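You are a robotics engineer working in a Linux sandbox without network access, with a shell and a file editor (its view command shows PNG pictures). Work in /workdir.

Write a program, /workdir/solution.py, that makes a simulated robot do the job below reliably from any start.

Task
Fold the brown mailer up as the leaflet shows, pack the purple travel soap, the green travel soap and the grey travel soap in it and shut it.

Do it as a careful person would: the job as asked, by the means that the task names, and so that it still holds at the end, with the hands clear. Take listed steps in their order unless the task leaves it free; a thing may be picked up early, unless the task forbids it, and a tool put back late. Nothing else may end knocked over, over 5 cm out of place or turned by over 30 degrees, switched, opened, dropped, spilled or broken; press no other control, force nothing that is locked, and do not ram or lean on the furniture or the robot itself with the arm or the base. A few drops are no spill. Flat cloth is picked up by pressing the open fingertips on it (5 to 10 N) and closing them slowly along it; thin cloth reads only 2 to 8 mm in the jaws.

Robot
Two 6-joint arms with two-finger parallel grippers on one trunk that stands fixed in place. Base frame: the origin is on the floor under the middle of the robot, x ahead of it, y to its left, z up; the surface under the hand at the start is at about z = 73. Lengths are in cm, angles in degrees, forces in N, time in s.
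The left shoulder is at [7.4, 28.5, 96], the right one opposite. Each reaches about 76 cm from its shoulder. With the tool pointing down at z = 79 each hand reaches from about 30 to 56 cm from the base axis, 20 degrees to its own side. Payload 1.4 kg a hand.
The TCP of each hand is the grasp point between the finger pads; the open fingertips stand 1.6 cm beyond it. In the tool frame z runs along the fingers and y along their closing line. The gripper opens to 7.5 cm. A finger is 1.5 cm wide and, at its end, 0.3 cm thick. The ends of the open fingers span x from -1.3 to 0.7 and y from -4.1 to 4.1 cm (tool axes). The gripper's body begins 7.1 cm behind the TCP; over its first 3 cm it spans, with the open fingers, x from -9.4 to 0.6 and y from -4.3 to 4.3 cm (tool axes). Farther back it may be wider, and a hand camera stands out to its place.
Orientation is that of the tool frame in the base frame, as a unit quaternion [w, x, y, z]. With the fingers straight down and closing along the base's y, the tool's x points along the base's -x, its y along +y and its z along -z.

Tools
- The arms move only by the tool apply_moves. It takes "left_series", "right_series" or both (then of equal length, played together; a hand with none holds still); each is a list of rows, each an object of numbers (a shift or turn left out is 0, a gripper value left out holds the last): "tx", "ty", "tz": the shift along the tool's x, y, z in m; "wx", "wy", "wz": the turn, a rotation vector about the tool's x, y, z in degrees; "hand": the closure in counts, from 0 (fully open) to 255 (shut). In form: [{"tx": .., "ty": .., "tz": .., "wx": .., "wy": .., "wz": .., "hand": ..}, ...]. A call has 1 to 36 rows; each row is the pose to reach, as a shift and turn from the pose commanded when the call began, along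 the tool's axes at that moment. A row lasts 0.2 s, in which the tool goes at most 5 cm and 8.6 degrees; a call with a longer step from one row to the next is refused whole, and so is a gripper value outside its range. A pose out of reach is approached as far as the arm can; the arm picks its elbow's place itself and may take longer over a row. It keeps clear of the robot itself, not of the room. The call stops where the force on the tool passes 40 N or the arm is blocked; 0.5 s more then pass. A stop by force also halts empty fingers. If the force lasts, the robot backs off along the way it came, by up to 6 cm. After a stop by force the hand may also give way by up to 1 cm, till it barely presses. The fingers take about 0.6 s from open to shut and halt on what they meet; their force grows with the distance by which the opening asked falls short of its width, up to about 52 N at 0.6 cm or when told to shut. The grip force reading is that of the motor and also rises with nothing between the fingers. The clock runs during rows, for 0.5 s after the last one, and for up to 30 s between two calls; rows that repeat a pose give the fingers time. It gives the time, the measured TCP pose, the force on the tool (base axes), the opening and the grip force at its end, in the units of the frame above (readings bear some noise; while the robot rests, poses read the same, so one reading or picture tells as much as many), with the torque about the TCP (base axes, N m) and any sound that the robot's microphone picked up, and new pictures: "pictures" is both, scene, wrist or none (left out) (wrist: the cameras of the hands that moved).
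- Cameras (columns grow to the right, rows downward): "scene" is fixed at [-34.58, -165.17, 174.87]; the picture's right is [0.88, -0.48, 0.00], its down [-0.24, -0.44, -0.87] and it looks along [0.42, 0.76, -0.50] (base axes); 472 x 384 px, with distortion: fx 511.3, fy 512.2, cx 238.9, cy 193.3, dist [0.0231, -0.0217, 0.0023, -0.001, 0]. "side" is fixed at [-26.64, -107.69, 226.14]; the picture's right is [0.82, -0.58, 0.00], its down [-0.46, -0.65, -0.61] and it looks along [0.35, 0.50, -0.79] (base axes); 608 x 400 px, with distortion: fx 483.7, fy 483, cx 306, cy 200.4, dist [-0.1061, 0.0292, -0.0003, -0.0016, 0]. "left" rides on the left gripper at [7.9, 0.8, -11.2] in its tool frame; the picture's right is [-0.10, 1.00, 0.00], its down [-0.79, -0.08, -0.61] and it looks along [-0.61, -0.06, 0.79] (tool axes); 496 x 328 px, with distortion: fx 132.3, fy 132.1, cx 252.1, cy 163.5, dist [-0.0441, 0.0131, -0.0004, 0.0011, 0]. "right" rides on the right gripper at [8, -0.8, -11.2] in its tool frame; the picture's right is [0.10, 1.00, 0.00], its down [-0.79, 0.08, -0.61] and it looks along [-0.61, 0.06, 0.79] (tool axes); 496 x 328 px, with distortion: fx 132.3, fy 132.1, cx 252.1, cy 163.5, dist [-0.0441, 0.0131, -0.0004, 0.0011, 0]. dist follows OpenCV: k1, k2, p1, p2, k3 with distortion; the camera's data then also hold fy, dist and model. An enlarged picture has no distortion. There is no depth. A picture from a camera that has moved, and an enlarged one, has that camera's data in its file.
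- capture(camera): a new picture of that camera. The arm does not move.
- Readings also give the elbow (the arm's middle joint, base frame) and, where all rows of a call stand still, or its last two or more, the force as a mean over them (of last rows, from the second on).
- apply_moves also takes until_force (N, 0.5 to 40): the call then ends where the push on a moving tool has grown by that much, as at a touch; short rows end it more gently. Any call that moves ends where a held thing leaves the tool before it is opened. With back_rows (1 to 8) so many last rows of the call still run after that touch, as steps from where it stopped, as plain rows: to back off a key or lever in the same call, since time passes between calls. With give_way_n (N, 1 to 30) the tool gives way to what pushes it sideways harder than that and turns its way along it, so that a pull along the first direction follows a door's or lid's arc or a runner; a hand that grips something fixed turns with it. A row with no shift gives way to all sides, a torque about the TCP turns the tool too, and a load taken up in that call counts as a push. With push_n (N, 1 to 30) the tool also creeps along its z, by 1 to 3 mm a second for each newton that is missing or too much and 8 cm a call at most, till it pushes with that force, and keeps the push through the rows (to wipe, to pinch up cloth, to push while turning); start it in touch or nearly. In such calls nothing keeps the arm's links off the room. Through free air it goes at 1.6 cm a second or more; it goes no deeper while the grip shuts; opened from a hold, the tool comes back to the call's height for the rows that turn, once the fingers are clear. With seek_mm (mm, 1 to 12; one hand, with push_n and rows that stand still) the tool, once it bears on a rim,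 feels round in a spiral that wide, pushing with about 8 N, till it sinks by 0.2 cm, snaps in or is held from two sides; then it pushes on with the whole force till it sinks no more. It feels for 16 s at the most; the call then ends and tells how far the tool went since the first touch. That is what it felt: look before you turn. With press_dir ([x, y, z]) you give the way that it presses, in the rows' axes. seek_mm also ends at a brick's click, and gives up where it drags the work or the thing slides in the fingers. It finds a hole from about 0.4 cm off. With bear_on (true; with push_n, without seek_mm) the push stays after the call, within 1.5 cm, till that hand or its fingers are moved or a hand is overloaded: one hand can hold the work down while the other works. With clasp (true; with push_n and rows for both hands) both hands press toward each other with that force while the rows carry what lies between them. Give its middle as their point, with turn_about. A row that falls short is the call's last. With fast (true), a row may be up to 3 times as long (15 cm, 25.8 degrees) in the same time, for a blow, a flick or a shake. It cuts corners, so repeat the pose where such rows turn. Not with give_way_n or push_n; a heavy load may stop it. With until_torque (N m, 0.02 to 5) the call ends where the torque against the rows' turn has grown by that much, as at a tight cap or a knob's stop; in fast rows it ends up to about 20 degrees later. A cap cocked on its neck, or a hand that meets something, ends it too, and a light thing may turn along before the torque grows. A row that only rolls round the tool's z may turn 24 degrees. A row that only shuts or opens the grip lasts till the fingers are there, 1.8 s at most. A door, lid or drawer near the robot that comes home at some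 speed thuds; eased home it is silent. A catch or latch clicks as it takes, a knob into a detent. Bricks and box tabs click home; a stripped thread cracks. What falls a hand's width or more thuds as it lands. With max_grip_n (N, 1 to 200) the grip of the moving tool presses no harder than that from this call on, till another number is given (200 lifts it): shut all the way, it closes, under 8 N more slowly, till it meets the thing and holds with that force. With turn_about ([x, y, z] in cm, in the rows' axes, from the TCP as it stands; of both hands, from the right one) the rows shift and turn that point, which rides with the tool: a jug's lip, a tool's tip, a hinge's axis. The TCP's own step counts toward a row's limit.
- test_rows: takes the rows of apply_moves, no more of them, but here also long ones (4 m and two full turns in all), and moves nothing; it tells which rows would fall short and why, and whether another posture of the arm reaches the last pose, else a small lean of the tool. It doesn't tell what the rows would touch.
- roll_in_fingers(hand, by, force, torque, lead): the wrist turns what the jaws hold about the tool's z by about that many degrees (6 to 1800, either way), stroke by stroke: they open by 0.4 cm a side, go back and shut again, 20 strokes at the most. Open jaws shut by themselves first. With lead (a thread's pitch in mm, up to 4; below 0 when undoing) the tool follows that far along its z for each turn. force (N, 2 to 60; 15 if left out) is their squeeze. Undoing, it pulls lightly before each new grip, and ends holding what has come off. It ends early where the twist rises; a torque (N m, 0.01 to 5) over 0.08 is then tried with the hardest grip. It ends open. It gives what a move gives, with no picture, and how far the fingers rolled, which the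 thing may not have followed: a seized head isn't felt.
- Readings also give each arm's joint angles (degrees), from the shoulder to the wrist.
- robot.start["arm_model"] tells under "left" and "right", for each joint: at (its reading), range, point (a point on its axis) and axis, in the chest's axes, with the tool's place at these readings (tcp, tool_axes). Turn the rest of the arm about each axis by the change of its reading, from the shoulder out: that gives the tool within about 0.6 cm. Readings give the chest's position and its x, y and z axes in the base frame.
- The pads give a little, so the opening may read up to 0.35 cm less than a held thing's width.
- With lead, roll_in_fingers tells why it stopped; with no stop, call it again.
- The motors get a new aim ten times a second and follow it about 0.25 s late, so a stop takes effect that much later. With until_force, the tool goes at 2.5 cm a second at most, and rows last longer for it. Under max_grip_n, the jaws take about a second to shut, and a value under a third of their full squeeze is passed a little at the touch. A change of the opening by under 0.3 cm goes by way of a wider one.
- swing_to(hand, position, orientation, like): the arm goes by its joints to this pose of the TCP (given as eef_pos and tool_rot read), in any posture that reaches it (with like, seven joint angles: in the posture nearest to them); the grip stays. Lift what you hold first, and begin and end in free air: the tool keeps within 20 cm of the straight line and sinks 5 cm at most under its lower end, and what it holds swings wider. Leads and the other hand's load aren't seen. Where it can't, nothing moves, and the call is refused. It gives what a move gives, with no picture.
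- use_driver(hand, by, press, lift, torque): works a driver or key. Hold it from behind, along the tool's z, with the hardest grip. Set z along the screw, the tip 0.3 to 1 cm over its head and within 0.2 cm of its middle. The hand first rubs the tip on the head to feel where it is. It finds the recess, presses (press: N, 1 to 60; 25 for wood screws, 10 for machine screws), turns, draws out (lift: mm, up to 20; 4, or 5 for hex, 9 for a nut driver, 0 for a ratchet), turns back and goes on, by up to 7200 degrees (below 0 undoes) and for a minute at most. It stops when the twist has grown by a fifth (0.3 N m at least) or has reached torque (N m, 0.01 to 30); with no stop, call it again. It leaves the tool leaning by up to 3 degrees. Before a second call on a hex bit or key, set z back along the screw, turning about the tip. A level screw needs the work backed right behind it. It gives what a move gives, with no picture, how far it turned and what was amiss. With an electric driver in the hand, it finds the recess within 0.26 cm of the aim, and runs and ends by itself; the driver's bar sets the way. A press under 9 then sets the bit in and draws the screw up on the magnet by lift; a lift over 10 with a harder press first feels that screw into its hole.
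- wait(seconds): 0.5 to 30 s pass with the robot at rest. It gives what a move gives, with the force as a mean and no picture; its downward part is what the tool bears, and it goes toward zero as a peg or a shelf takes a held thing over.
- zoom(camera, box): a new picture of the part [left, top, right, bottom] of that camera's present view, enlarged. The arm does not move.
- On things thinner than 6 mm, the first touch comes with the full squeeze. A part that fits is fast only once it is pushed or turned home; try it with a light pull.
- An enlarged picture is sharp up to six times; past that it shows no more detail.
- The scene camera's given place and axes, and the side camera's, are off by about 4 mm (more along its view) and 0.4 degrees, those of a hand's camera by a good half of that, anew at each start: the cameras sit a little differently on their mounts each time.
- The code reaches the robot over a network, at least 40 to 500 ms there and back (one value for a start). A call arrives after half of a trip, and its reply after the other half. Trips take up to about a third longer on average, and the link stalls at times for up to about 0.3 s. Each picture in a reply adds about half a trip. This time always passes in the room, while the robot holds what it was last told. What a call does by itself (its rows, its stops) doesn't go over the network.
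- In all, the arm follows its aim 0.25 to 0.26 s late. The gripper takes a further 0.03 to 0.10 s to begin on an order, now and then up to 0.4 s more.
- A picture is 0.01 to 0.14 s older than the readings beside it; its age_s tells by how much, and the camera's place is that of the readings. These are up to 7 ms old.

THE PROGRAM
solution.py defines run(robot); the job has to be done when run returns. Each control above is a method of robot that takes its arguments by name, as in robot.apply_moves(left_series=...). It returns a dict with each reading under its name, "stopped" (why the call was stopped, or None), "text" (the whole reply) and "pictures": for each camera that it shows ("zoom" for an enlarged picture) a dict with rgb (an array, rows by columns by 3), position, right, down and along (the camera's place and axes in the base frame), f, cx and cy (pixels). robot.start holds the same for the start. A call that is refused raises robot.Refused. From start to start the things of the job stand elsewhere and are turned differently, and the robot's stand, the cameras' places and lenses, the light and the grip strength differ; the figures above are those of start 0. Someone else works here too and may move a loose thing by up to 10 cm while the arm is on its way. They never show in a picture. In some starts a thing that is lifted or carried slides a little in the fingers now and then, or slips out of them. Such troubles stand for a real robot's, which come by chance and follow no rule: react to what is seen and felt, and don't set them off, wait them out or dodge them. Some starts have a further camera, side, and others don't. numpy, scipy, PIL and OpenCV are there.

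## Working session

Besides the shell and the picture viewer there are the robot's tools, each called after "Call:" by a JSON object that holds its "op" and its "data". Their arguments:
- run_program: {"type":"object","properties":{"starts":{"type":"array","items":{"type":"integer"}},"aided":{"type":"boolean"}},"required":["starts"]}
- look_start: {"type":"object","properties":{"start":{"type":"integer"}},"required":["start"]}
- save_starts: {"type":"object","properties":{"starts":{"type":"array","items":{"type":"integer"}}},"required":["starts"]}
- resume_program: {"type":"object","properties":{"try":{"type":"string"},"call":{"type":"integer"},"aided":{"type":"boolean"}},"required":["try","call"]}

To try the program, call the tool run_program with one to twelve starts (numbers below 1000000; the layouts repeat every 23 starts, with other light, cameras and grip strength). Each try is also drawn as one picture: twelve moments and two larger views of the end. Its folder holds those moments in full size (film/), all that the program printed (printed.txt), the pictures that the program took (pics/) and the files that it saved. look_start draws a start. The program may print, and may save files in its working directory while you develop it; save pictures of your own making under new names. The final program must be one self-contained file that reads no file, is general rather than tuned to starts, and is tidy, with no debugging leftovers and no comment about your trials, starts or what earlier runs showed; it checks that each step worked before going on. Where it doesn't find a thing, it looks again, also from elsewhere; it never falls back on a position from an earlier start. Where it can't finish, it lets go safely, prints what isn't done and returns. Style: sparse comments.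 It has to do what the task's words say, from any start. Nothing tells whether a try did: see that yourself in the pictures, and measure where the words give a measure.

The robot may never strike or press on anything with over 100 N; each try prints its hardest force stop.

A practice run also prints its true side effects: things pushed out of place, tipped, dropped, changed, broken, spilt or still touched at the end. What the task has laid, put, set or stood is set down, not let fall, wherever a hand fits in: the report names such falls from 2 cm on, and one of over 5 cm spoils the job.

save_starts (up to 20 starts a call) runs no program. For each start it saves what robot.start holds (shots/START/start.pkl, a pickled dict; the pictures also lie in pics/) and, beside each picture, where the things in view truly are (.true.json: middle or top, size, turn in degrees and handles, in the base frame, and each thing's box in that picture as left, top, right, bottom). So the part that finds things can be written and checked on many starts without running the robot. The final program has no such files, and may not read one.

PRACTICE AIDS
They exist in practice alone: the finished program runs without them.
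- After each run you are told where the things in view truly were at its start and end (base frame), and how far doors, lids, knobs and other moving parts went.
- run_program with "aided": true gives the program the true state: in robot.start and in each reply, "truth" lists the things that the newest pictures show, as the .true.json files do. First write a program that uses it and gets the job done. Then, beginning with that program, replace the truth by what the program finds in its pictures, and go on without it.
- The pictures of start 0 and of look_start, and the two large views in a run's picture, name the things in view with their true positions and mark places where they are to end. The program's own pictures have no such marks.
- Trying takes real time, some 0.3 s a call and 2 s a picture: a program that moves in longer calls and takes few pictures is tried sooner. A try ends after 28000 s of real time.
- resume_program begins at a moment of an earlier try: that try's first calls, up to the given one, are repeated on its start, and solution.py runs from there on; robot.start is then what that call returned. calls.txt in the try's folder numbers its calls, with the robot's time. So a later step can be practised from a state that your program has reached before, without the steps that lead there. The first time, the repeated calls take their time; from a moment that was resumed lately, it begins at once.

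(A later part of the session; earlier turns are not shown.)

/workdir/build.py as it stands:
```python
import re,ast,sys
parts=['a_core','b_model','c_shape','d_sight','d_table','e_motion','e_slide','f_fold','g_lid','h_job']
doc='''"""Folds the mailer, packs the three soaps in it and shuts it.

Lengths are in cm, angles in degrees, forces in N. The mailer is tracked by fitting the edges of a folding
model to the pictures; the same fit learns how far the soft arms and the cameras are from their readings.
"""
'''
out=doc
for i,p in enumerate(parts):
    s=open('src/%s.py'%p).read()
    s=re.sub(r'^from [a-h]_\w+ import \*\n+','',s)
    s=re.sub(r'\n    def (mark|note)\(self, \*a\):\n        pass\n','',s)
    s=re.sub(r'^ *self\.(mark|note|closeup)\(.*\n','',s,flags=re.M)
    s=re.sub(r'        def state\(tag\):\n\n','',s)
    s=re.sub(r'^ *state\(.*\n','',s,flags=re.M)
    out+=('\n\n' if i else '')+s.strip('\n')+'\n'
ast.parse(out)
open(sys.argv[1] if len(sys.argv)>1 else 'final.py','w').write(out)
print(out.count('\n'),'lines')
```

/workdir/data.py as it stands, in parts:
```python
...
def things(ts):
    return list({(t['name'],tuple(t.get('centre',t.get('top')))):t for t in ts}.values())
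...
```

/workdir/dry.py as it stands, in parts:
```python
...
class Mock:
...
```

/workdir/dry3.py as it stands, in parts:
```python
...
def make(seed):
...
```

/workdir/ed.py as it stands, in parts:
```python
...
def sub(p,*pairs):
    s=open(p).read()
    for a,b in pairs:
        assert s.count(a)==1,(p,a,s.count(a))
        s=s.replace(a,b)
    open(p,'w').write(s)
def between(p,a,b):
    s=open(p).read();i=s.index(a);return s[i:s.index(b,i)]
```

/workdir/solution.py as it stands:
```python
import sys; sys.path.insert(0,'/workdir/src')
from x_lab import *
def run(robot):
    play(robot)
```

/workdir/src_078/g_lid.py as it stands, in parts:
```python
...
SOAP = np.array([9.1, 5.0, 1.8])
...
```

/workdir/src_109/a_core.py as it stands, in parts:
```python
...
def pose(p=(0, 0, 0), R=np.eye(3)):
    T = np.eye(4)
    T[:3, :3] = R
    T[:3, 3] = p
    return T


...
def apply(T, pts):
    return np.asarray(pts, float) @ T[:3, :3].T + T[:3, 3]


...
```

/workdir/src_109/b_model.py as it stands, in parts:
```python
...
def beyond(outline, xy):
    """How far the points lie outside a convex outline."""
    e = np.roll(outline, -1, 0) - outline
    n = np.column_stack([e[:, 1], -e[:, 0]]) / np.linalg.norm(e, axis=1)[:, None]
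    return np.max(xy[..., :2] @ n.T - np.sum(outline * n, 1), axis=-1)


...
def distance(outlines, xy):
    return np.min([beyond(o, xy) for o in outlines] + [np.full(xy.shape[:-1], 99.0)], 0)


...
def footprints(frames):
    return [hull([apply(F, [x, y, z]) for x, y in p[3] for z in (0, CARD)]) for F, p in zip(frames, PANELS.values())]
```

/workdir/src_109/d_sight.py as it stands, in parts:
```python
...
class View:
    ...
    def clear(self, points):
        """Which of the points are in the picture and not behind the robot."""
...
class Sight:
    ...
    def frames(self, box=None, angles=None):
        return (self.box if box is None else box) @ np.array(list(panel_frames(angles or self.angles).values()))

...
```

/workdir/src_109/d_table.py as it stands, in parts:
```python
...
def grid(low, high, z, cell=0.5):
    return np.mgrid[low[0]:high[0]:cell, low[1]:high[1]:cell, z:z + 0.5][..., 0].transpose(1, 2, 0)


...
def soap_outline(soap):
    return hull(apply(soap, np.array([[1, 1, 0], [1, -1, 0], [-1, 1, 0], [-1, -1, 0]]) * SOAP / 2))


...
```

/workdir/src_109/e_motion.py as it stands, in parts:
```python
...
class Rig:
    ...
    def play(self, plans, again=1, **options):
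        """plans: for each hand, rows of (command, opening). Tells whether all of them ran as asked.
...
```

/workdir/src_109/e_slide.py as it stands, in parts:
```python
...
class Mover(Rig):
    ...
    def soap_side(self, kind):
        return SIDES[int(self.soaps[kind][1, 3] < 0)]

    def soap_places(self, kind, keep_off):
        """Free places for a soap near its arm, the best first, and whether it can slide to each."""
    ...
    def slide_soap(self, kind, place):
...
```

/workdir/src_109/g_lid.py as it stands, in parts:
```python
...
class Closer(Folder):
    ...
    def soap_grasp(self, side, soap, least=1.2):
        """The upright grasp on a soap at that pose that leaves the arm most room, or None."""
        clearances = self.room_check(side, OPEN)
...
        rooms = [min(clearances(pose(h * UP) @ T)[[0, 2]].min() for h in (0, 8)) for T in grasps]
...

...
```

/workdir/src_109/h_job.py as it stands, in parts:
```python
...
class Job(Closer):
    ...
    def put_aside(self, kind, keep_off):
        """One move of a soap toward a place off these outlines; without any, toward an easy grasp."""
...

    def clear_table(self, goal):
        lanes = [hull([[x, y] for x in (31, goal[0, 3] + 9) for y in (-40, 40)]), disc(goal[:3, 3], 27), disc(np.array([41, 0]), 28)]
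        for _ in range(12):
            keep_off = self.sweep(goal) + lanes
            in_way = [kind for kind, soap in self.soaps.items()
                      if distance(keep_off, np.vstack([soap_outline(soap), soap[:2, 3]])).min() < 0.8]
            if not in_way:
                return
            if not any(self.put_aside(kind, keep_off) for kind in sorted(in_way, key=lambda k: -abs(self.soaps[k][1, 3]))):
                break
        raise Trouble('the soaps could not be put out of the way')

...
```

```bash
cd /workdir && cat src/e_slide.py && cat dry3.py
```

```text
from e_motion import *

OUTWARD = {'left': 1, 'right': -1}
SURVEY = [([38, 33, 100], [0.4, 0, -1], [-1, 0, 0]), ([42, 18, 101], [0.25, -0.25, -1], [-0.2, 1, 0]),
          ([36, 38, 98], [0, 0.05, -1], [-1, -0.5, 0]), ([33, 48, 101], [0.25, 0.2, -1], [-1, -0.4, 0])]
SURE = 0.42


def heading(T):
    return np.degrees(np.arctan2(T[1, 0], T[0, 0]))


def wrap(degrees):
    return (degrees + 180) % 360 - 180


def on_table(x, y, yaw):
    return pose([x, y, TABLE], rot(UP, yaw))


def slant(azimuth, dip):
    a, d = np.radians([azimuth, dip])
    return np.array([np.cos(a) * np.cos(d), np.sin(a) * np.cos(d), -np.sin(d)])


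def facing(k, azimuth, dip, roll):
    """A hand's axes: it points along the slant, and its camera is rolled away from below. k = -1 mirrors it."""
    R = axes(slant(azimuth, dip), slant(azimuth, dip + 90)) @ rot(UP, roll)
    return axes(R[:, 2] * [k, 1, 1], R[:, 0] * [k, 1, 1])


class Mover(Rig):
    """Finds the things, and slides them about on the table."""
    lag = 7.0

    def raise_hand(self, side, point, z, x):
        m = np.array([1, OUTWARD[side], 1])
        self.travel(side, pose(m * point, axes(m * z, m * x)))

    def park(self, side):
        self.raise_hand(side, [33, 31, 93], [0.35, -0.35, -1], [-1, 0.5, 0])

    def park_both(self):
        try:
            self.park('left')
        except Trouble:
            self.park('right')
            self.park('left')
        else:
            self.park('right')

    def withdraw(self, side):
        """Lets go of what the hand holds or presses, and draws it back."""
        if self.reading(side)[2, 3] > TABLE + 26:
            return
        self.move(side, [self.reading(side)], speed=2.5)
        if self.reply[side + '_grip_force'] > 3 and self.width(side) > 0.08:
            self.jaws(side, min(OPEN, self.width(side) + 2))
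        T = self.reading(side)
        self.move(side, [self.arms[side].within(pose(up * UP - back * T[:3, 2]) @ T) for up, back in ((0.7, 3), (4, 5))])

    def look_over_table(self, station):
        for side in sorted(SIDES, key=lambda s: -OUTWARD[s] * self.where(s)[1, 3]):
            self.raise_hand(side, *station)
        return [self.capture(side) for side in SIDES]

    def survey(self):
        views = list(self.lenses.values())
        for count, station in enumerate(SURVEY):
            views += self.look_over_table(station)
            if count == 0:
                views += [self.capture(name) for name in self.fixed]
                continue
            fit = self.sight.fit(views, 2.0, {}, self.sight.search(views))
            if fit.share < 0.55:
                continue
            self.sight.accept(fit)
            self.table, self.stands = chart_table([v for v in views if v.name in SIDES], footprints(self.sight.frames()))
            found = {kind: find_soap(views, kind, self.table) for kind in SOAPS}
            self.soaps = {kind: soap for kind, (soap, score) in found.items() if score > SURE}
            if len(self.soaps) == len(SOAPS):
                return
        raise Trouble('the mailer or one of the soaps was not found')

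    def look_at_soap(self, side, kind):
        """Measures a soap anew, from nearby if it is still there. Tells how far off it was."""
        was = self.soaps[kind][:3, 3]
        corners = np.pad(disc(was, 9), ((0, 0), (0, 1)), constant_values=was[2])
        soap, score = find_soap(self.pictures([side], corners), kind, disc(was, 4))
        if score < SURE:
            soap = self.seek_soap(side, kind)
        self.soaps[kind] = soap
        return np.linalg.norm(soap[:3, 3] - was)

    def check_soaps(self):
        views = self.look_over_table(SURVEY[0])
        for kind, was in self.soaps.items():
            soap, score = find_soap(views, kind, disc(was[:3, 3], 13))
            if score > SURE and gap(soap, was)[0] > 2:
                self.soaps[kind] = soap

    def seek_soap(self, side, kind):
        views = []
        for station in [None] + SURVEY:
            if station:
                self.raise_hand(side, *station)
            views += [self.capture(name) for name in ([side] if station else self.lenses)]
            soap, score = find_soap(views, kind, self.table)
            if score > SURE + 0.1:
                break
        if score < SURE:
            raise Trouble('the %s soap is nowhere to be seen' % kind)
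        return soap

    def easiest(self, side, points):
        """The axes in which this hand best brings its fingertips to all of these points, and the room that it has then."""
        clearances = self.room_check(side, 0)
        k, out = OUTWARD[side], np.mean(points, 0) - self.arms[side].base
        azimuth = np.degrees(np.arctan2(out[1], out[0]))
        tilts = (65, 0), (55, 0), (47, 0), (78, 0), (78, 60), (78, -60), (88, 85), (88, -85)
        options = [facing(1, azimuth, dip, k * roll) for dip, roll in tilts]

        def room(R):
            c = np.array([clearances(tip_at(p + h * UP, R)) for p in points for h in (0, 3)])
            return min(c[:, [0, 2]].min(), c[1::2, 4:].min() + 2, 4)
        return max(((R, room(R)) for R in options), key=lambda option: option[1])

    def stroke(self, thing, goal, fingers, force=6.0):
        """Presses fingertips on a thing and draws it along the table. fingers: each hand's spot on the thing, and its axes."""
        spots, level = {s: spot for s, (spot, _) in fingers.items()}, {s: apply(thing, spot)[2] for s, (spot, _) in fingers.items()}

        def play(stages, speed=1.2):
            aims = {s: [self.aim(s, tip_at(p, R), -f * force * UP) for p, f in stages(s)] for s, (_, R) in fingers.items()}
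            self.together(aims, speed=speed)

        def tips():
            return {s: np.r_[apply(self.where(s), TIP)[:2], level[s]] for s in fingers}

        play(lambda s: [(apply(thing, spots[s]), f) for f in (0, 1)], 0.4)
        spots = {s: apply(inv(thing), p) for s, p in tips().items()}
        count = 2 + int(max(np.multiply(gap(thing, goal), [1, 0.2])))
        play(lambda s: [(apply(blend(thing, goal, u), spots[s]), 1) for u in np.linspace(0, 1, count)])
        aims = {s: apply(goal, spots[s]) for s in fingers}
        for _ in range(4):
            miss = {s: apply(goal, spots[s]) - p for s, p in tips().items()}
            if max(map(np.linalg.norm, miss.values())) < 0.6:
                break
            play(lambda s: [(aims[s] + u * miss[s], 1) for u in (0.33, 0.67, 1)])
            aims = {s: aims[s] + miss[s] for s in fingers}
        now = tips()
        play(lambda s: [(aims[s] + u * (now[s] - aims[s]), 1) for u in (0.3, 0.6, 1)]
             + [(now[s] + h * UP, f) for h, f in ((0, 0.5), (0, 0), (1.5, 0), (4, 0))])

    def soap_side(self, kind):
        return SIDES[int(self.soaps[kind][1, 3] < 0)]

    def soap_places(self, kind, keep_off):
        """Free places for a soap near its arm, the best first, and whether it can slide to each."""
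        soap, base = self.soaps[kind], self.arms[self.soap_side(kind)].base
        others = [soap_outline(F) for name, F in self.soaps.items() if name != kind]
        fixed = footprints(self.sight.frames()) + self.stands
        xy = grid((26, -70), (68, 70), soap[2, 3], 1.5).reshape(-1, 3)
        reach = np.linalg.norm((xy - base)[:, :2], axis=1)
        room = np.min([-beyond(self.table, xy) - 7.5, distance(others, xy) - 9.5, distance(fixed, xy) - 8,
                       distance(keep_off, xy) - 6.5, reach - 24, (60 if keep_off else 42) - reach], 0)
        xy, reach = xy[room > 0], reach[room > 0]
        shift = xy - soap[:3, 3]
        rim = apply(soap, np.array([[x, y, 0] for x in (-1, -0.3, 0.3, 1) for y in (-1, 0, 1)]) * SOAP / 2)
        steps = np.linspace(0, 1, 12)[:, None] * shift[:, None]
        along = distance(others + fixed, steps[:, :, None] + rim).min(2)
        need = np.minimum(along[:, :1] - 0.3 + 0.1 * np.linalg.norm(steps, axis=2), 2)
        slides = np.all(along > need, 1)
        order = np.argsort(np.linalg.norm(shift, axis=1) + 0.8 * (reach - 43).clip(0) + 25 * ~slides)
        return list(zip(xy[order], slides[order]))

    def slide_soap(self, kind, place):
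        side, soap, top = self.soap_side(kind), self.soaps[kind], (SOAP[2] / 2 - 0.05) * UP
        R, _ = self.easiest(side, [soap[:3, 3] + top, place + top])
        self.travel(side, tip_at(soap[:3, 3] + top + 3.5 * UP, R), 0)
        if self.look_at_soap(side, kind) < 2:
            goal = pose(place, self.soaps[kind][:3, :3])
            self.stroke(self.soaps[kind], goal, {side: (top, R)}, 5)
            self.soaps[kind] = goal
            self.look_at_soap(side, kind)

    def flat_room(self, box):
        """How far the flat blank, at this pose, is from the leaflet and from the robot's column."""
        return distance(self.stands + [disc(np.zeros(2), 7.5)], apply(box, EDGE_POINTS)).min()

    def work_place(self):
        """Where the blank lies while its front and back walls are raised."""
        def cost(box):
            rim = apply(box, [[x, y, 0] for x in (-10.5, 10.5) for y in (-5.4, 5.4)])
            return (abs(box[0, 3] - 43) + 2 * abs(box[1, 3] - np.interp(box[0, 3], [37, 43], [2, 6]))
                    + 5 * max(0, 3 - self.flat_room(box)) + 4 * max(0, 1 + beyond(self.table, rim).max()))
        return min((on_table(x, y, -168) for x in range(34, 49) for y in range(0, 11, 2)), key=cost)

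    def next_stroke(self, box, goal):
        angle = np.clip(wrap(heading(goal) - heading(box)), -58, 58)

        def cost(end):
            room = min(self.flat_room(blend(box, end, u)) for u in np.linspace(0.15, 1, 7))
            return (abs(wrap(heading(goal) - heading(end))) / 4 + 0.7 * gap(end, goal)[0]
                    + 20 * max(0, min(2.5, self.flat_room(box)) - room)
                    + 20 * max(0, 11 + beyond(self.table, end[:3, 3])) + 2 * max(0, gap(box, end)[0] - 20))
        middles = [goal[:2, 3] + [dx, dy] for dx in (0, -2, -4, -7, -10, 3) for dy in (0, (box - goal)[1, 3] / 2)]
        return min((on_table(*m, heading(box) + share * angle) for m in middles for share in (1, 0.6, 0.3, 0)), key=cost)

    def sweep(self, goal):
        """What the blank will pass over on its way to the goal."""
        box, covered = self.sight.box, []
        for _ in range(5):
            end = self.next_stroke(box, goal)
            for u in np.linspace(0, 1, 2 + int(max(np.divide(gap(box, end), [4, 9])))):
                covered += footprints(self.sight.frames(blend(box, end, u)))
            box = end
            if max(gap(box, goal)) < 0.1:
                break
        return covered

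    def drag_blank(self, end):
        """One stroke with a fingertip of each hand. The blank lags in the turn, so the hands go that much farther."""
        box = self.sight.box
        angle = wrap(heading(end) - heading(box))
        fingers, starts = {}, {}
        for side in SIDES:
            spots = [box[:3, :3].T @ rot(UP, OUTWARD[side] * bearing - angle / 2) @ [11, 0, 0.25] for bearing in (90, 70, 50)]
            spot, R, _ = max(((spot, *self.easiest(side, [apply(blend(box, end, u), spot) for u in (0, 0.5, 1.15)])) for spot in spots),
                             key=lambda option: min(option[2], 3.3))
            fingers[side], starts[side] = (spot, R), tip_at(apply(box, spot) + 3 * UP, R)
        room = {s: mutual_distance(arm_spheres(self.arms[s], starts[s], 0)[0], self.spheres(other(s))) for s in SIDES}
        first = max(SIDES, key=room.get)
        if room[first] < 4:
            self.park(other(first))
        for side in (first, other(first)):
            self.travel(side, starts[side], 0)
        self.look()
        if max(np.divide(gap(box, self.sight.box), [1.3, 8])) > 1:
            return
        beyond_end = np.clip(1.2 * angle, -self.lag, self.lag)
        end = end @ turn([0, 0, 0], UP, beyond_end)
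        for share in (1, 0.8, 0.6, 0.4, 0.2):
            stop = blend(box, end, share)
            if mutual_distance(*(arm_spheres(self.arms[s], tip_at(apply(stop, spot), R), 0)[0] for s, (spot, R) in fingers.items())) > 3:
                break
        self.stroke(box, stop, fingers)
        self.sight.box = stop @ turn([0, 0, 0], UP, -beyond_end)
        self.look(2.5)
        self.lag = np.clip(0.85 * abs(wrap(heading(stop) - heading(self.sight.box))), 5, 14)
"""Kinematic dry run on made-up layouts."""
import sys
seeds=[int(a) for a in sys.argv[2:]];until=sys.argv[1];sys.argv=sys.argv[:2]
src=open('/workdir/dry2.py').read().replace("D=pickle.load(open('/tmp/sets.pkl','rb'))","").replace("from data import *","")
exec(src)
LAY=pickle.load(open('/workdir/layouts.pkl','rb'))
def make(seed):
    g=np.random.default_rng(seed)
    while True:
        N=int(g.integers(23));box,table,stands,soaps=LAY[N];d=np.array([g.uniform(-2,2),g.uniform(-3,3)])
        sh=lambda o:o+np.pad(d,(0,o.shape[1]-2))
        table,stands=sh(table),[sh(s) for s in stands]
        M=int(g.integers(23));near=table[:,0].min();mid=(table[:,1].min()+table[:,1].max())/2
        b2,t2=LAY[M][0],LAY[M][1]
        x=b2[0,3]-t2[:,0].min()+near+g.normal(0,2.5);y=b2[1,3]-(t2[:,1].min()+t2[:,1].max())/2+mid+g.normal(0,4)
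        yaw=heading(b2)+g.normal(0,15) if g.random()<0.65 else g.uniform(-180,180)
        if not 27<x<54: continue
        B=on_table(x,y,yaw);S=Sight({});S.box=B;F=footprints(S.frames());P=np.vstack(F)
        if P[:,0].min()<near-12 or beyond(table,B[:3,3])>-11 or min(distance([s],P).min() for s in stands)<0: continue
        so={}
        for k,side in zip(SOAPS,(1,1,-1) if g.random()<0.8 else g.choice([-1,1],3)):
            for _ in range(200):
                T=pose([g.uniform(26,70),side*g.uniform(15,60),TABLE+SOAP[2]/2],rot(UP,g.uniform(-180,180)));o=soap_outline(T)
                pts=np.vstack([o,(o+np.roll(o,1,0))/2,T[None,:2,3]])
                if np.hypot(T[0,3]-7.4,abs(T[1,3])-28.5)>63.5 or T[0,3]>near+46: continue
                dF=distance(F,pts).min()
                if 0.5<dF<25 and beyond(table,np.pad(pts,((0,0),(0,1)))).max()<-2 and min(distance([s],pts).min() for s in stands)>2 and all(distance([soap_outline(u)],pts).min()>3 for u in so.values()): so[k]=T;break
        if len(so)==3: return N,B,table,stands,so
def survey(j):
    for st in SURVEY[:2]:
        for side in sorted(SIDES,key=lambda s:-OUTWARD[s]*j.where(s)[1,3]): j.raise_hand(side,*st)
    j.sight.box,j.table,j.stands,j.soaps=B,table,stands,dict(so)
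Job.survey=survey;LOUD['stop']=False
for seed in seeds:
    N,B,table,stands,so=make(seed)
    open('log.txt','w');t=time.time();m=Mock(N)
    try: play(m,until=until)
    finally:
        L=[l.strip() for l in open('log.txt')]
        bad=[l[:230] for l in L if l.startswith(('TROUBLE','GIVEN'))]
        print(seed,'N',N,B[:2,3].round().tolist(),round(heading(B)),[s[:2,3].round().astype(int).tolist() for s in so.values()],'t',round(m.t),'cpu',round(time.time()-t),'FAIL' if any('GIVEN' in l for l in bad) else 'ok',*sorted(set(re.sub(r' \d+ ',' ',l) for l in bad)),flush=True)
        if os.environ.get('V'): print(*[l[:150] for l in L if l.startswith(('*','TROUBLE'))],sep='\n')
```

```bash
cd /workdir && python3 build.py solution.py && python3 lint.py solution.py; export OMP_NUM_THREADS=1; V=1 python3 dry3.py start_front 20 28; cat dry2.py | head -80
```

```text
2002 lines
default never given build_edges step 313
default never given build_patches step 334
default never given shows border 420
default never given bend limit 1312
default never given fold_ear peak 1377
longest 137
20 N 20 [36.0, 8.0] -74 [[53, 36], [34, 49], [39, 35]] t 57 cpu 4 FAIL GIVEN UP Trouble('the soaps could not be put out of the way') TROUBLE lay_out Trouble('the soaps could not be put out of the way') ['lay_out', 'drag_into_place', 'clear_table']
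* slide_soap ('purple', [53.0, 36.0], [48.0, 47.0])
TROUBLE lay_out 9 Trouble('the soaps could not be put out of the way') ['lay_out', 'drag_into_place', 'clear_table']
TROUBLE lay_out 13 Trouble('the soaps could not be put out of the way') ['lay_out', 'drag_into_place', 'clear_table']
TROUBLE lay_out 19 Trouble('the soaps could not be put out of the way') ['lay_out', 'drag_into_place', 'clear_table']
TROUBLE lay_out 25 Trouble('the soaps could not be put out of the way') ['lay_out', 'drag_into_place', 'clear_table']
28 N 15 [45.0, 13.0] 60 [[36, -42], [68, 19], [49, 57]] t 56 cpu 5 FAIL GIVEN UP Trouble('the soaps could not be put out of the way') TROUBLE lay_out Trouble('the soaps could not be put out of the way') ['lay_out', 'drag_into_place', 'clear_table']
* slide_soap ('purple', [36.0, -42.0], [36.0, -48.0])
TROUBLE lay_out 9 Trouble('the soaps could not be put out of the way') ['lay_out', 'drag_into_place', 'clear_table']
TROUBLE lay_out 13 Trouble('the soaps could not be put out of the way') ['lay_out', 'drag_into_place', 'clear_table']
TROUBLE lay_out 19 Trouble('the soaps could not be put out of the way') ['lay_out', 'drag_into_place', 'clear_table']
TROUBLE lay_out 25 Trouble('the soaps could not be put out of the way') ['lay_out', 'drag_into_place', 'clear_table']
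"""Kinematic dry run of the whole job on all layouts, from the start pictures."""
import sys,os,pickle,time
os.environ['DRY']='1'
from dry import *
import x_lab
from x_lab import *
from data import *
import tempfile;os.chdir(tempfile.mkdtemp())
Arm.pressing=ghost
LOUD.update(mark=False,note=False,stop=True);Job.check_soaps=lambda j:j.look_over_table(SURVEY[0]);x_lab.snap=lambda *a,**k:None
D=pickle.load(open('/tmp/sets.pkl','rb'))
def survey(j):
    S,V,th=D.get(('v',N),D['s',N]);j.sight.box=S.box
    for side in SIDES: pass
    for st in SURVEY[:2]:
        for side in sorted(SIDES,key=lambda s:-OUTWARD[s]*j.where(s)[1,3]): j.raise_hand(side,*st)
    j.table,j.stands=chart_table(V,footprints(S.frames()))
    j.soaps={k:find_soap(V,k,j.table)[0] for k in SOAPS}
Job.survey=survey
def wrapm(name,f):
    g=getattr(Job,name)
    def h(j,*a): say('   *',name,f(j,*a));return g(j,*a)
    setattr(Job,name,h)
wrapm('slide_soap',lambda j,k,p:(k,j.soaps[k][:2,3].round().tolist(),p[:2].round().tolist()))
wrapm('drag_blank',lambda j,e:(e[:2,3].round().tolist(),round(heading(e)),round(j.flat_room(e),1)))
_g=Counted.__getattr__
def ga(s,k):
    f=_g(s,k)
    def h(**kw):
        r=f(**kw)
        if r['text']: say('@'+'/'.join([x.name+':%d'%x.lineno*(i==0) for i,x in enumerate([x for x in traceback.extract_stack()[::-1] if x.filename.endswith(('f_fold.py','g_lid.py','e_slide.py'))][:int(os.environ.get('DEPTH',3))])]))
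        return r
    return h
Counted.__getattr__=ga
wrapm('start_front',lambda j:say('AT',j.sight.box[:2,3].round()) or '')
def pry(j,*a): say('PRY',a);Folder.pry(j,*a);return True
def seat(j,k): j.clicks=2;return Folder.seat_side(j,k)
Job.pry=pry;Job.seat_side=seat
_w=Job.width;Job.width=lambda j,s:4.85 if j.grip_limit[s]==20 and j.opening[s]==0 and j.sight.angles['outerR']>80 and len(j.packed)<3 else _w(j,s)
def squash(L):
    out={};last=[]
    for l in L:
        if l.startswith('!'): last=re.findall(r'(NEAR|BODY .|MARGIN .) (-?[\d.]+)',l)
        elif l.startswith('@'):
            for k,v in last: key=l+' '+k;out[key]=min(out.get(key,99),float(v))
        else: out[l]=''
    return '; '.join('%s %s'%kv for kv in out.items() if kv[1]=='' or kv[1]<float(os.environ.get('LIM',2.6)))
for N in map(int,sys.argv[2:]):
    open('log.txt','w');t=time.time();m=Mock(N)
    try: play(m,until=sys.argv[1])
    finally:
        L=[l.strip().replace('apply_moves ','').replace("'",'') for l in open('log.txt') if 'next' not in l and ('*' not in l or os.environ.get('V'))];print(N,'t',round(m.t),'cpu',round(time.time()-t),squash(L))
```

```bash
cd /workdir && cat > t_aside.py <<'EOF'
import sys,cv2
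seeds=sys.argv[1:];sys.argv=['x','start_front']
exec(open('/workdir/dry3.py').read().split('for seed in seeds:')[0])
EOF
cat >> t_aside.py <<'EOF'
seeds=[int(s) for s in os.environ['S'].split()]
ims=[]
def px(p): return (int(300-p[1]*4),int(380-p[0]*4))
_pa=Job.put_aside
state={}
def pa(j,kind,keep):
    r=_pa(j,kind,keep)
    if not r and 'im' not in state:
        im=np.full((400,600,3),255,np.uint8)
        for o in keep: cv2.fillPoly(im,[np.array([px(p) for p in o])],(200,220,255))
        for o in footprints(j.sight.frames()): cv2.fillPoly(im,[np.array([px(p) for p in o])],(90,140,200))
        cv2.polylines(im,[np.array([px(p) for p in j.table])],True,(0,0,0))
        for o in j.stands: cv2.fillPoly(im,[np.array([px(p) for p in o])],(255,0,0))
        for k,F in j.soaps.items():
            cv2.fillPoly(im,[np.array([px(p) for p in soap_outline(F)])],{'purple':(200,0,200),'green':(0,180,0),'grey':(90,90,90)}[k])
        for p,s in j.soap_places(kind,keep): cv2.circle(im,px(p),2,(0,150,0) if s else (0,0,255),-1)
        cv2.putText(im,kind,(5,20),0,0.6,(0,0,0));state['im']=im
    return r
Job.put_aside=pa
for seed in seeds:
    N,B,table,stands,so=make(seed);state.clear()
    open('log.txt','w');m=Mock(N);play(m,until='start_front')
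    if 'im' in state: ims.append(state['im'])
if ims: cv2.imwrite('/workdir/v.png',np.hstack(ims))
EOF
export OMP_NUM_THREADS=1; S="20 28" python3 t_aside.py; grep -n "def pack" -A48 src/g_lid.py; grep -n "def soap_grasp" -A28 src/g_lid.py
```

```text
42:    def pack(self, kind):
43-        """Carries a soap low over the table, lifts it over the side wall and sets it on the others."""
44-        side = self.soap_side(kind)
45-        if not self.pick(kind):
46-            return
47-        grasp, under = self.where(side), [F[2, 3] + SOAP[2] for F in self.packed if abs(F[0, 3]) < 7]
48-        place = pose([0, 0.3, max(under, default=CARD + SOAP[2] / 2)])
49-        try:
50-            goal = self.soap_grasp(side, self.sight.box @ place)
51-            if goal is None:
52-                raise Trouble('the mailer is out of reach')
53-            above = pose((10.7 - place[2, 3]) * UP) @ goal
54-            self.move(side, [self.aim(side, pose(3 * UP) @ grasp)], speed=2)
55-            beside = pose([0, 20 * OUTWARD[side], -6.8]) @ above
56-            if self.holds_soap(side) and self.room_check(side, SOAP[1])(beside).min() > 0.8:
57-                self.travel(side, beside)
58-            if self.holds_soap(side):
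59-                self.travel(side, above)
60-                self.settle(side, above, 0.25)
61-            self.set_down(side, goal)
62-        except Trouble:
63-            self.soaps[kind] = self.carrying
64-            if self.holds_soap(side):
65-                self.put_back(side, kind, grasp)
66-                raise
67-            self.find_fallen(side, kind)
68-            return
69-        self.packed.append(place)
70-        self.move(side, [self.aim(side, above)], speed=2.5)
71-
72-    def put_back(self, side, kind, grasp):
73-        soap = self.soaps.pop(kind)
74-        try:
75-            self.travel(side, pose(3 * UP) @ grasp)
76-            self.set_down(side, grasp)
77-        finally:
78-            self.soaps[kind], self.carrying = soap, None
79-
80-    def find_fallen(self, side, kind):
81-        """After a slip: the soap lies in the mailer or somewhere on the table."""
82-        self.carrying, T = None, self.where(side)
83-        self.move(side, [self.aim(side, pose(max(1, TABLE + 14 - T[2, 3]) * UP) @ T)], speed=2.5)
84-        self.jaws(side, OPEN)
85-        views, floor = [self.capture(side)], hull(apply(self.sight.box, [[x, y, 0] for x in (-7, 7) for y in (-3, 3)]))
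86-        inner, score = max((find_soap(views, kind, floor, TABLE + CARD + n * SOAP[2]) for n in range(len(self.packed) + 1)),
87-                           key=lambda found: found[1])
88-        outer, other_score = find_soap(views, kind, disc(T[:3, 3], 16))
89-        if score > max(SURE - 0.1, other_score - 0.1):
90-            del self.soaps[kind]
7:    def soap_grasp(self, side, soap, least=1.2):
8-        """The upright grasp on a soap at that pose that leaves the arm most room, or None."""
9-        clearances = self.room_check(side, OPEN)
10-        grasps = [soap @ tip_at([0, 0, -0.25], axes([-0.17 * flip, 0, -1], [flip, 0, 0]), np.array([-1, 0, 1.5])) for flip in (1, -1)]
11-        rooms = [min(clearances(pose(h * UP) @ T)[[0, 2]].min() for h in (0, 8)) for T in grasps]
12-        return grasps[np.argmax(rooms)] if max(rooms) > least else None
13-
14-    def holds_soap(self, side):
15-        return abs(self.width(side) - SOAP[1] + 0.15) < 0.5
16-
17-    def pick(self, kind):
18-        """Tells whether the soap is now in the hand."""
19-        side = self.soap_side(kind)
20-        self.travel(side, pose(7 * UP) @ self.soap_grasp(side, self.soaps[kind]), OPEN)
21-        if self.look_at_soap(side, kind) > 2:
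22-            return False
23-        grasp = self.soap_grasp(side, self.soaps[kind])
24-        if grasp is None or gap(grasp, self.where(side))[1] > 25:
25-            return False
26-        self.move(side, [self.aim(side, pose(h * UP) @ grasp) for h in (3.5, 0)])
27-        self.jaws(side, 0, grip=20)
28-        if not self.holds_soap(side):
29-            self.jaws(side, OPEN)
30-            self.move(side, [self.aim(side, pose(7 * UP) @ grasp)])
31-            return False
32-        self.carrying = self.soaps.pop(kind)
33-        return True
34-
35-    def set_down(self, side, goal):
```

View /workdir/v.png

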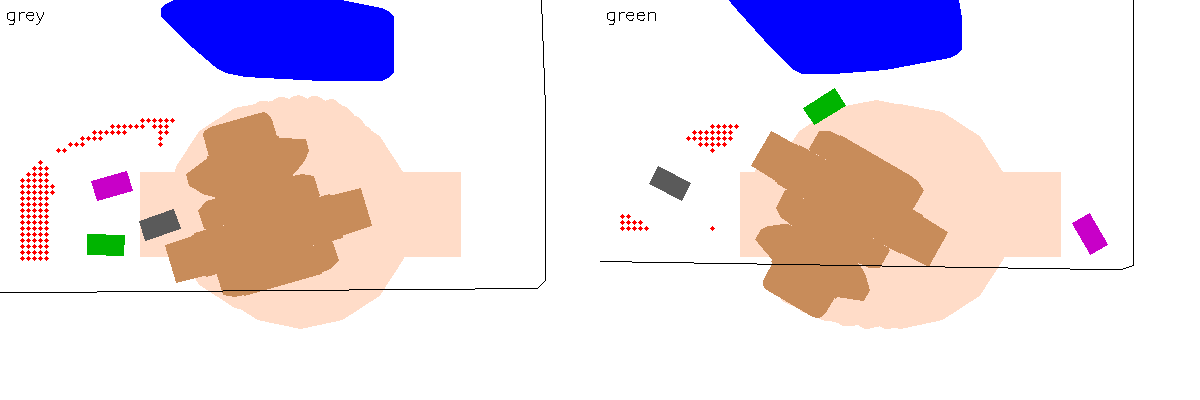

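```bash
cd /workdir && cp -r src src_112 && grep -n "def distance" -A14 src/*.py | head -40; grep -n "def grid" -A6 src/*.py; cat ed.py; grep -n "soap_places\|put_aside" src/*.py *.py | grep -v "^solution\|^final\|^good"
```

```text
src/b_model.py:62:def distance(outlines, xy):
src/b_model.py-63-    return np.min([beyond(o, xy) for o in outlines] + [np.full(xy.shape[:-1], 99.0)], 0)
src/b_model.py-64-
src/b_model.py-65-
src/b_model.py-66-def hull(points):
src/b_model.py-67-    return cv2.convexHull(np.array(points, np.float32)[:, :2].copy())[:, 0].astype(float)
src/b_model.py-68-
src/b_model.py-69-
src/b_model.py-70-def disc(middle, radius):
src/b_model.py-71-    return hull([middle[:2] + radius * np.array([np.cos(a), np.sin(a)]) for a in np.arange(16) * np.pi / 8])
src/b_model.py-72-
src/b_model.py-73-
src/b_model.py-74-def footprints(frames):
src/b_model.py-75-    return [hull([apply(F, [x, y, z]) for x, y in p[3] for z in (0, CARD)]) for F, p in zip(frames, PANELS.values())]
src/d_table.py:27:def grid(low, high, z, cell=0.5):
src/d_table.py-28-    return np.mgrid[low[0]:high[0]:cell, low[1]:high[1]:cell, z:z + 0.5][..., 0].transpose(1, 2, 0)
src/d_table.py-29-
src/d_table.py-30-
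src/d_table.py-31-def find_soap(views, kind, region, level=TABLE):
src/d_table.py-32-    """The pose of the soap's middle within the region, and how well it shows (up to 1)."""
src/d_table.py-33-    points = grid(region.min(0) - 7, region.max(0) + 7, level + 0.65 * SOAP[2])
import os;os.chdir('/workdir')
def sub(p,*pairs):
    s=open(p).read()
    for a,b in pairs:
        assert s.count(a)==1,(p,a,s.count(a))
        s=s.replace(a,b)
    open(p,'w').write(s)
def between(p,a,b):
    s=open(p).read();i=s.index(a);return s[i:s.index(b,i)]
src/e_slide.py:157:    def soap_places(self, kind, keep_off):
src/h_job.py:23:    def put_aside(self, kind, keep_off):
src/h_job.py:26:        for place, slides in self.soap_places(kind, keep_off):
src/h_job.py:44:            if not any(self.put_aside(kind, keep_off) for kind in sorted(in_way, key=lambda k: -abs(self.soaps[k][1, 3]))):
src/h_job.py:202:                self.put_aside(kind, [])
t_aside.py:7:_pa=Job.put_aside
t_aside.py:19:        for p,s in j.soap_places(kind,keep): cv2.circle(im,px(p),2,(0,150,0) if s else (0,0,255),-1)
t_aside.py:22:Job.put_aside=pa
t_tk.py:6:t=time.time();print(j.put_aside('purple',[]),time.time()-t)
```

```bash
cd /workdir && python3 - <<'EOF'
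from ed import *
old=between('src/e_slide.py','    def soap_places','    def slide_soap')
new='''    def soap_places(self, kind, keep_off, farthest, room=8.0):
        """Free places for a soap within that reach of its arm, the best first."""
        soap, base = self.soaps[kind], self.arms[self.soap_side(kind)].base
        others = [soap_outline(F) for name, F in self.soaps.items() if name != kind]
        fixed = footprints(self.sight.frames()) + self.stands
        xy = grid((26, -70), (68, 70), soap[2, 3], 1.5).reshape(-1, 3)
        reach = np.linalg.norm((xy - base)[:, :2], axis=1)
        free = np.min([-beyond(self.table, xy) - 7.5, distance(others, xy) - room - 1.5, distance(fixed, xy) - room,
                       distance(keep_off, xy) - 6.5, reach - 24, farthest - reach], 0) > 0
        order = np.argsort(np.linalg.norm(xy - soap[:3, 3], axis=1) + 0.8 * (reach - 43).clip(0))
        return xy[order[free[order]]]

    def slides(self, kind, start, places):
        """To which of these places a soap can slide in a straight line."""
        around = [soap_outline(F) for name, F in self.soaps.items() if name != kind] + footprints(self.sight.frames()) + self.stands
        rim = np.array([[x, y, 0] for x in (-1, -0.3, 0.3, 1) for y in (-1, 0, 1)]) * SOAP / 2
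        steps = np.linspace(0, 1, 12)[:, None] * (places - start)[:, None]
        along = distance(around, steps[:, :, None] + apply(pose(start, self.soaps[kind][:3, :3]), rim)).min(2)
        return np.all(along > np.minimum(along[:, :1] - 0.3 + 0.1 * np.linalg.norm(steps, axis=2), 2), 1)

'''
sub('src/e_slide.py',(old,new))
old=between('src/h_job.py','    def put_aside','    def clear_table')
new='''    def put_aside(self, kind, keep_off):
        """One slide of a soap to a place off these outlines (without any, to an easy grasp), or to a corner on its way."""
        side, soap = self.soap_side(kind), self.soaps[kind]
        places, corners = self.soap_places(kind, keep_off, 60 if keep_off else 42), self.soap_places(kind, [], 61, 4.5)[::3]
        corners = corners[self.slides(kind, soap[:3, 3], corners) & (np.linalg.norm(corners - soap[:3, 3], axis=1) > 3)]
        for by_corner, start in enumerate([soap[:3, 3], *corners[:60]]):
            straight = self.slides(kind, start, places)
            for place in places[straight]:
                if keep_off or self.soap_grasp(side, pose(place, soap[:3, :3]), 4) is not None:
                    self.slide_soap(kind, start if by_corner else place)
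                    return True
            places = places[~straight]
        return False

'''
sub('src/h_job.py',(old,new))
EOF
export OMP_NUM_THREADS=1; V=1 python3 dry3.py start_front 20 28
```

```text
20 N 20 [36.0, 8.0] -74 [[53, 36], [34, 49], [39, 35]] t 57 cpu 4 FAIL GIVEN UP Trouble('the soaps could not be put out of the way') TROUBLE lay_out Trouble('the soaps could not be put out of the way') ['lay_out', 'drag_into_place', 'clear_table']
* slide_soap ('purple', [53.0, 36.0], [48.0, 47.0])
TROUBLE lay_out 9 Trouble('the soaps could not be put out of the way') ['lay_out', 'drag_into_place', 'clear_table']
TROUBLE lay_out 13 Trouble('the soaps could not be put out of the way') ['lay_out', 'drag_into_place', 'clear_table']
TROUBLE lay_out 19 Trouble('the soaps could not be put out of the way') ['lay_out', 'drag_into_place', 'clear_table']
TROUBLE lay_out 25 Trouble('the soaps could not be put out of the way') ['lay_out', 'drag_into_place', 'clear_table']
28 N 15 [45.0, 13.0] 60 [[36, -42], [68, 19], [49, 57]] t 56 cpu 4 FAIL GIVEN UP Trouble('the soaps could not be put out of the way') TROUBLE lay_out Trouble('the soaps could not be put out of the way') ['lay_out', 'drag_into_place', 'clear_table']
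* slide_soap ('purple', [36.0, -42.0], [36.0, -48.0])
TROUBLE lay_out 9 Trouble('the soaps could not be put out of the way') ['lay_out', 'drag_into_place', 'clear_table']
TROUBLE lay_out 13 Trouble('the soaps could not be put out of the way') ['lay_out', 'drag_into_place', 'clear_table']
TROUBLE lay_out 19 Trouble('the soaps could not be put out of the way') ['lay_out', 'drag_into_place', 'clear_table']
TROUBLE lay_out 25 Trouble('the soaps could not be put out of the way') ['lay_out', 'drag_into_place', 'clear_table']
```

```bash
cd /workdir && python3 - <<'EOF'
from ed import *
sub('t_aside.py',("        for p,s in j.soap_places(kind,keep): cv2.circle(im,px(p),2,(0,150,0) if s else (0,0,255),-1)\n",
"""        st=j.soaps[kind][:3,3];C=j.soap_places(kind,[],61,4.5)
        for p,s in zip(C,j.slides(kind,st,C)): cv2.circle(im,px(p),1,(0,150,0) if s else (160,160,160),-1)
        P=j.soap_places(kind,keep,60)
        for p,s in zip(P,j.slides(kind,st,P)): cv2.circle(im,px(p),2,(0,150,0) if s else (0,0,255),-1)
"""))
EOF
export OMP_NUM_THREADS=1; S="20 28" python3 t_aside.py; sed -n 52,62p src/b_model.py
```

```text
    """How far the points lie outside a convex outline."""
    e = np.roll(outline, -1, 0) - outline
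    n = np.column_stack([e[:, 1], -e[:, 0]]) / np.linalg.norm(e, axis=1)[:, None]
    return np.max(xy[..., :2] @ n.T - np.sum(outline * n, 1), axis=-1)


def inside(outline, xy, margin=0.0):
    return beyond(outline, xy) < margin


def distance(outlines, xy):
```

View /workdir/v.png

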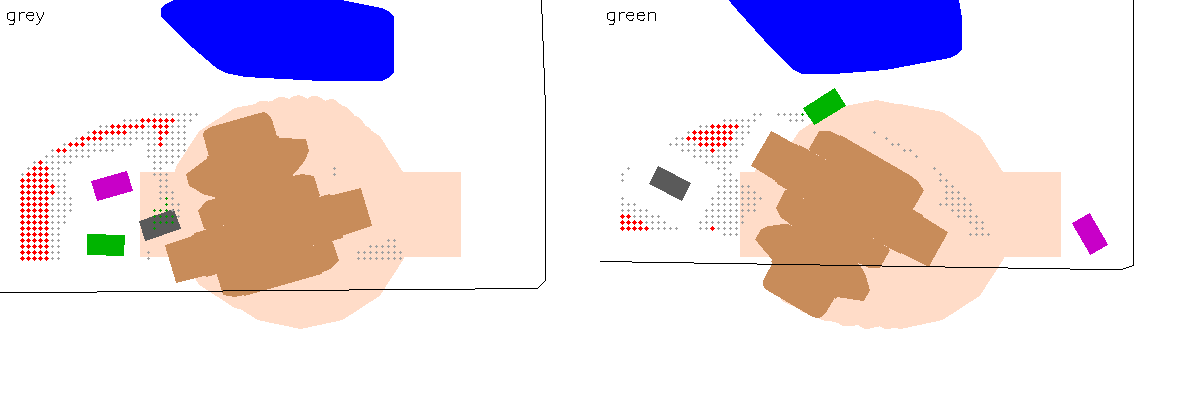

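```bash
cd /workdir && python3 - <<'EOF'
from ed import *
sub('src/e_slide.py',("    def slides(self, kind, start, places):\n        \"\"\"To which of these places a soap can slide in a straight line.\"\"\"",
"    def slides(self, kind, start, places, clear):\n        \"\"\"To which of these places a soap can slide in a straight line, keeping that clear of other things.\"\"\""),
("0.1 * np.linalg.norm(steps, axis=2), 2), 1)","0.1 * np.linalg.norm(steps, axis=2), clear), 1)"))
old=between('src/h_job.py','    def put_aside','    def clear_table')
new='''    def put_aside(self, kind, keep_off):
        """One slide of a soap to a place off these outlines (without any, to an easy grasp), or to a corner on its way."""
        side, soap = self.soap_side(kind), self.soaps[kind]
        here = soap[:3, 3]
        places, corners = self.soap_places(kind, keep_off, 60 if keep_off else 42), self.soap_places(kind, [], 62, 4.5)[::2]
        for clear in (2, 0.4):
            near = self.slides(kind, here, corners, clear) & (np.linalg.norm(corners - here, axis=1) > 3)
            for by_corner, start in enumerate([here, *corners[near][:60]]):
                straight = self.slides(kind, start, places, clear)
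                for place in places[straight]:
                    if keep_off or self.soap_grasp(side, pose(place, soap[:3, :3]), 4) is not None:
                        self.slide_soap(kind, start if by_corner else place)
                        return True
                places = places[~straight]
        return False

'''
sub('src/h_job.py',(old,new))
sub('t_aside.py',("j.slides(kind,st,C)","j.slides(kind,st,C,0.4)"),("j.slides(kind,st,P)","j.slides(kind,st,P,0.4)"),("61,4.5","62,4.5"))
EOF
export OMP_NUM_THREADS=1; V=1 python3 dry3.py start_front 20 28
```

```text
20 N 20 [36.0, 8.0] -74 [[53, 36], [34, 49], [39, 35]] t 80 cpu 5 ok
* slide_soap ('purple', [53.0, 36.0], [48.0, 47.0])
* slide_soap ('grey', [39.0, 35.0], [44.0, 34.0])
* slide_soap ('grey', [44.0, 34.0], [64.0, 40.0])
* drag_blank ([43.0, 6.0], -132, np.float64(4.7))
* drag_blank ([43.0, 6.0], -168, np.float64(6.6))
28 N 15 [45.0, 13.0] 60 [[36, -42], [68, 19], [49, 57]] t 84 cpu 6 ok
* slide_soap ('purple', [36.0, -42.0], [36.0, -48.0])
* slide_soap ('green', [68.0, 19.0], [64.0, 46.0])
* drag_blank ([43.0, 6.0], 118, np.float64(6.0))
* drag_blank ([43.0, 6.0], 176, np.float64(8.4))
* drag_blank ([43.0, 6.0], -168, np.float64(8.4))
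```

```bash
cd /workdir && export OMP_NUM_THREADS=1; (python3 dry3.py start_front $(seq 34 2 200) > /tmp/a.txt 2>&1 &  python3 dry3.py start_front $(seq 35 2 200) > /tmp/b.txt 2>&1; wait); cat /tmp/a.txt /tmp/b.txt | grep -c ' ok'; cat /tmp/a.txt /tmp/b.txt | grep -v ' ok$' | cut -c1-260
```

```text
167
```

```bash
cd /workdir && export OMP_NUM_THREADS=1; (python3 dry3.py end 20 $(seq 34 2 72) > /tmp/a.txt 2>&1 &  python3 dry3.py end 28 $(seq 35 2 73) > /tmp/b.txt 2>&1; wait); cat /tmp/a.txt /tmp/b.txt | grep -c ' ok'; cat /tmp/a.txt /tmp/b.txt | grep -v ' ok$' | cut -c1-300
```

```text
42
```

```bash
cd /workdir && python3 build.py solution.py && python3 lint.py solution.py && cp solution.py good_113.py && cp -r src src_113 && grep -n "open(\|import \|print(" solution.py
```

```text
2006 lines
default never given build_edges step 313
default never given build_patches step 334
default never given shows border 420
default never given bend limit 1313
default never given fold_ear peak 1378
longest 137
6:import re
7:from copy import copy
8:from functools import lru_cache
9:from types import SimpleNamespace
10:import numpy as np
11:import cv2
12:from scipy.spatial.transform import Rotation as Rot
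13:from scipy.ndimage import gaussian_filter, map_coordinates
14:from scipy.spatial.distance import cdist
1986:        print('%s: %s' % (name.replace('_', ' '), trouble))
2004:        print('Not done:', ', '.join(todo).replace('_', ' '))
2006:        print('The mailer is folded, packed and shut.')
```

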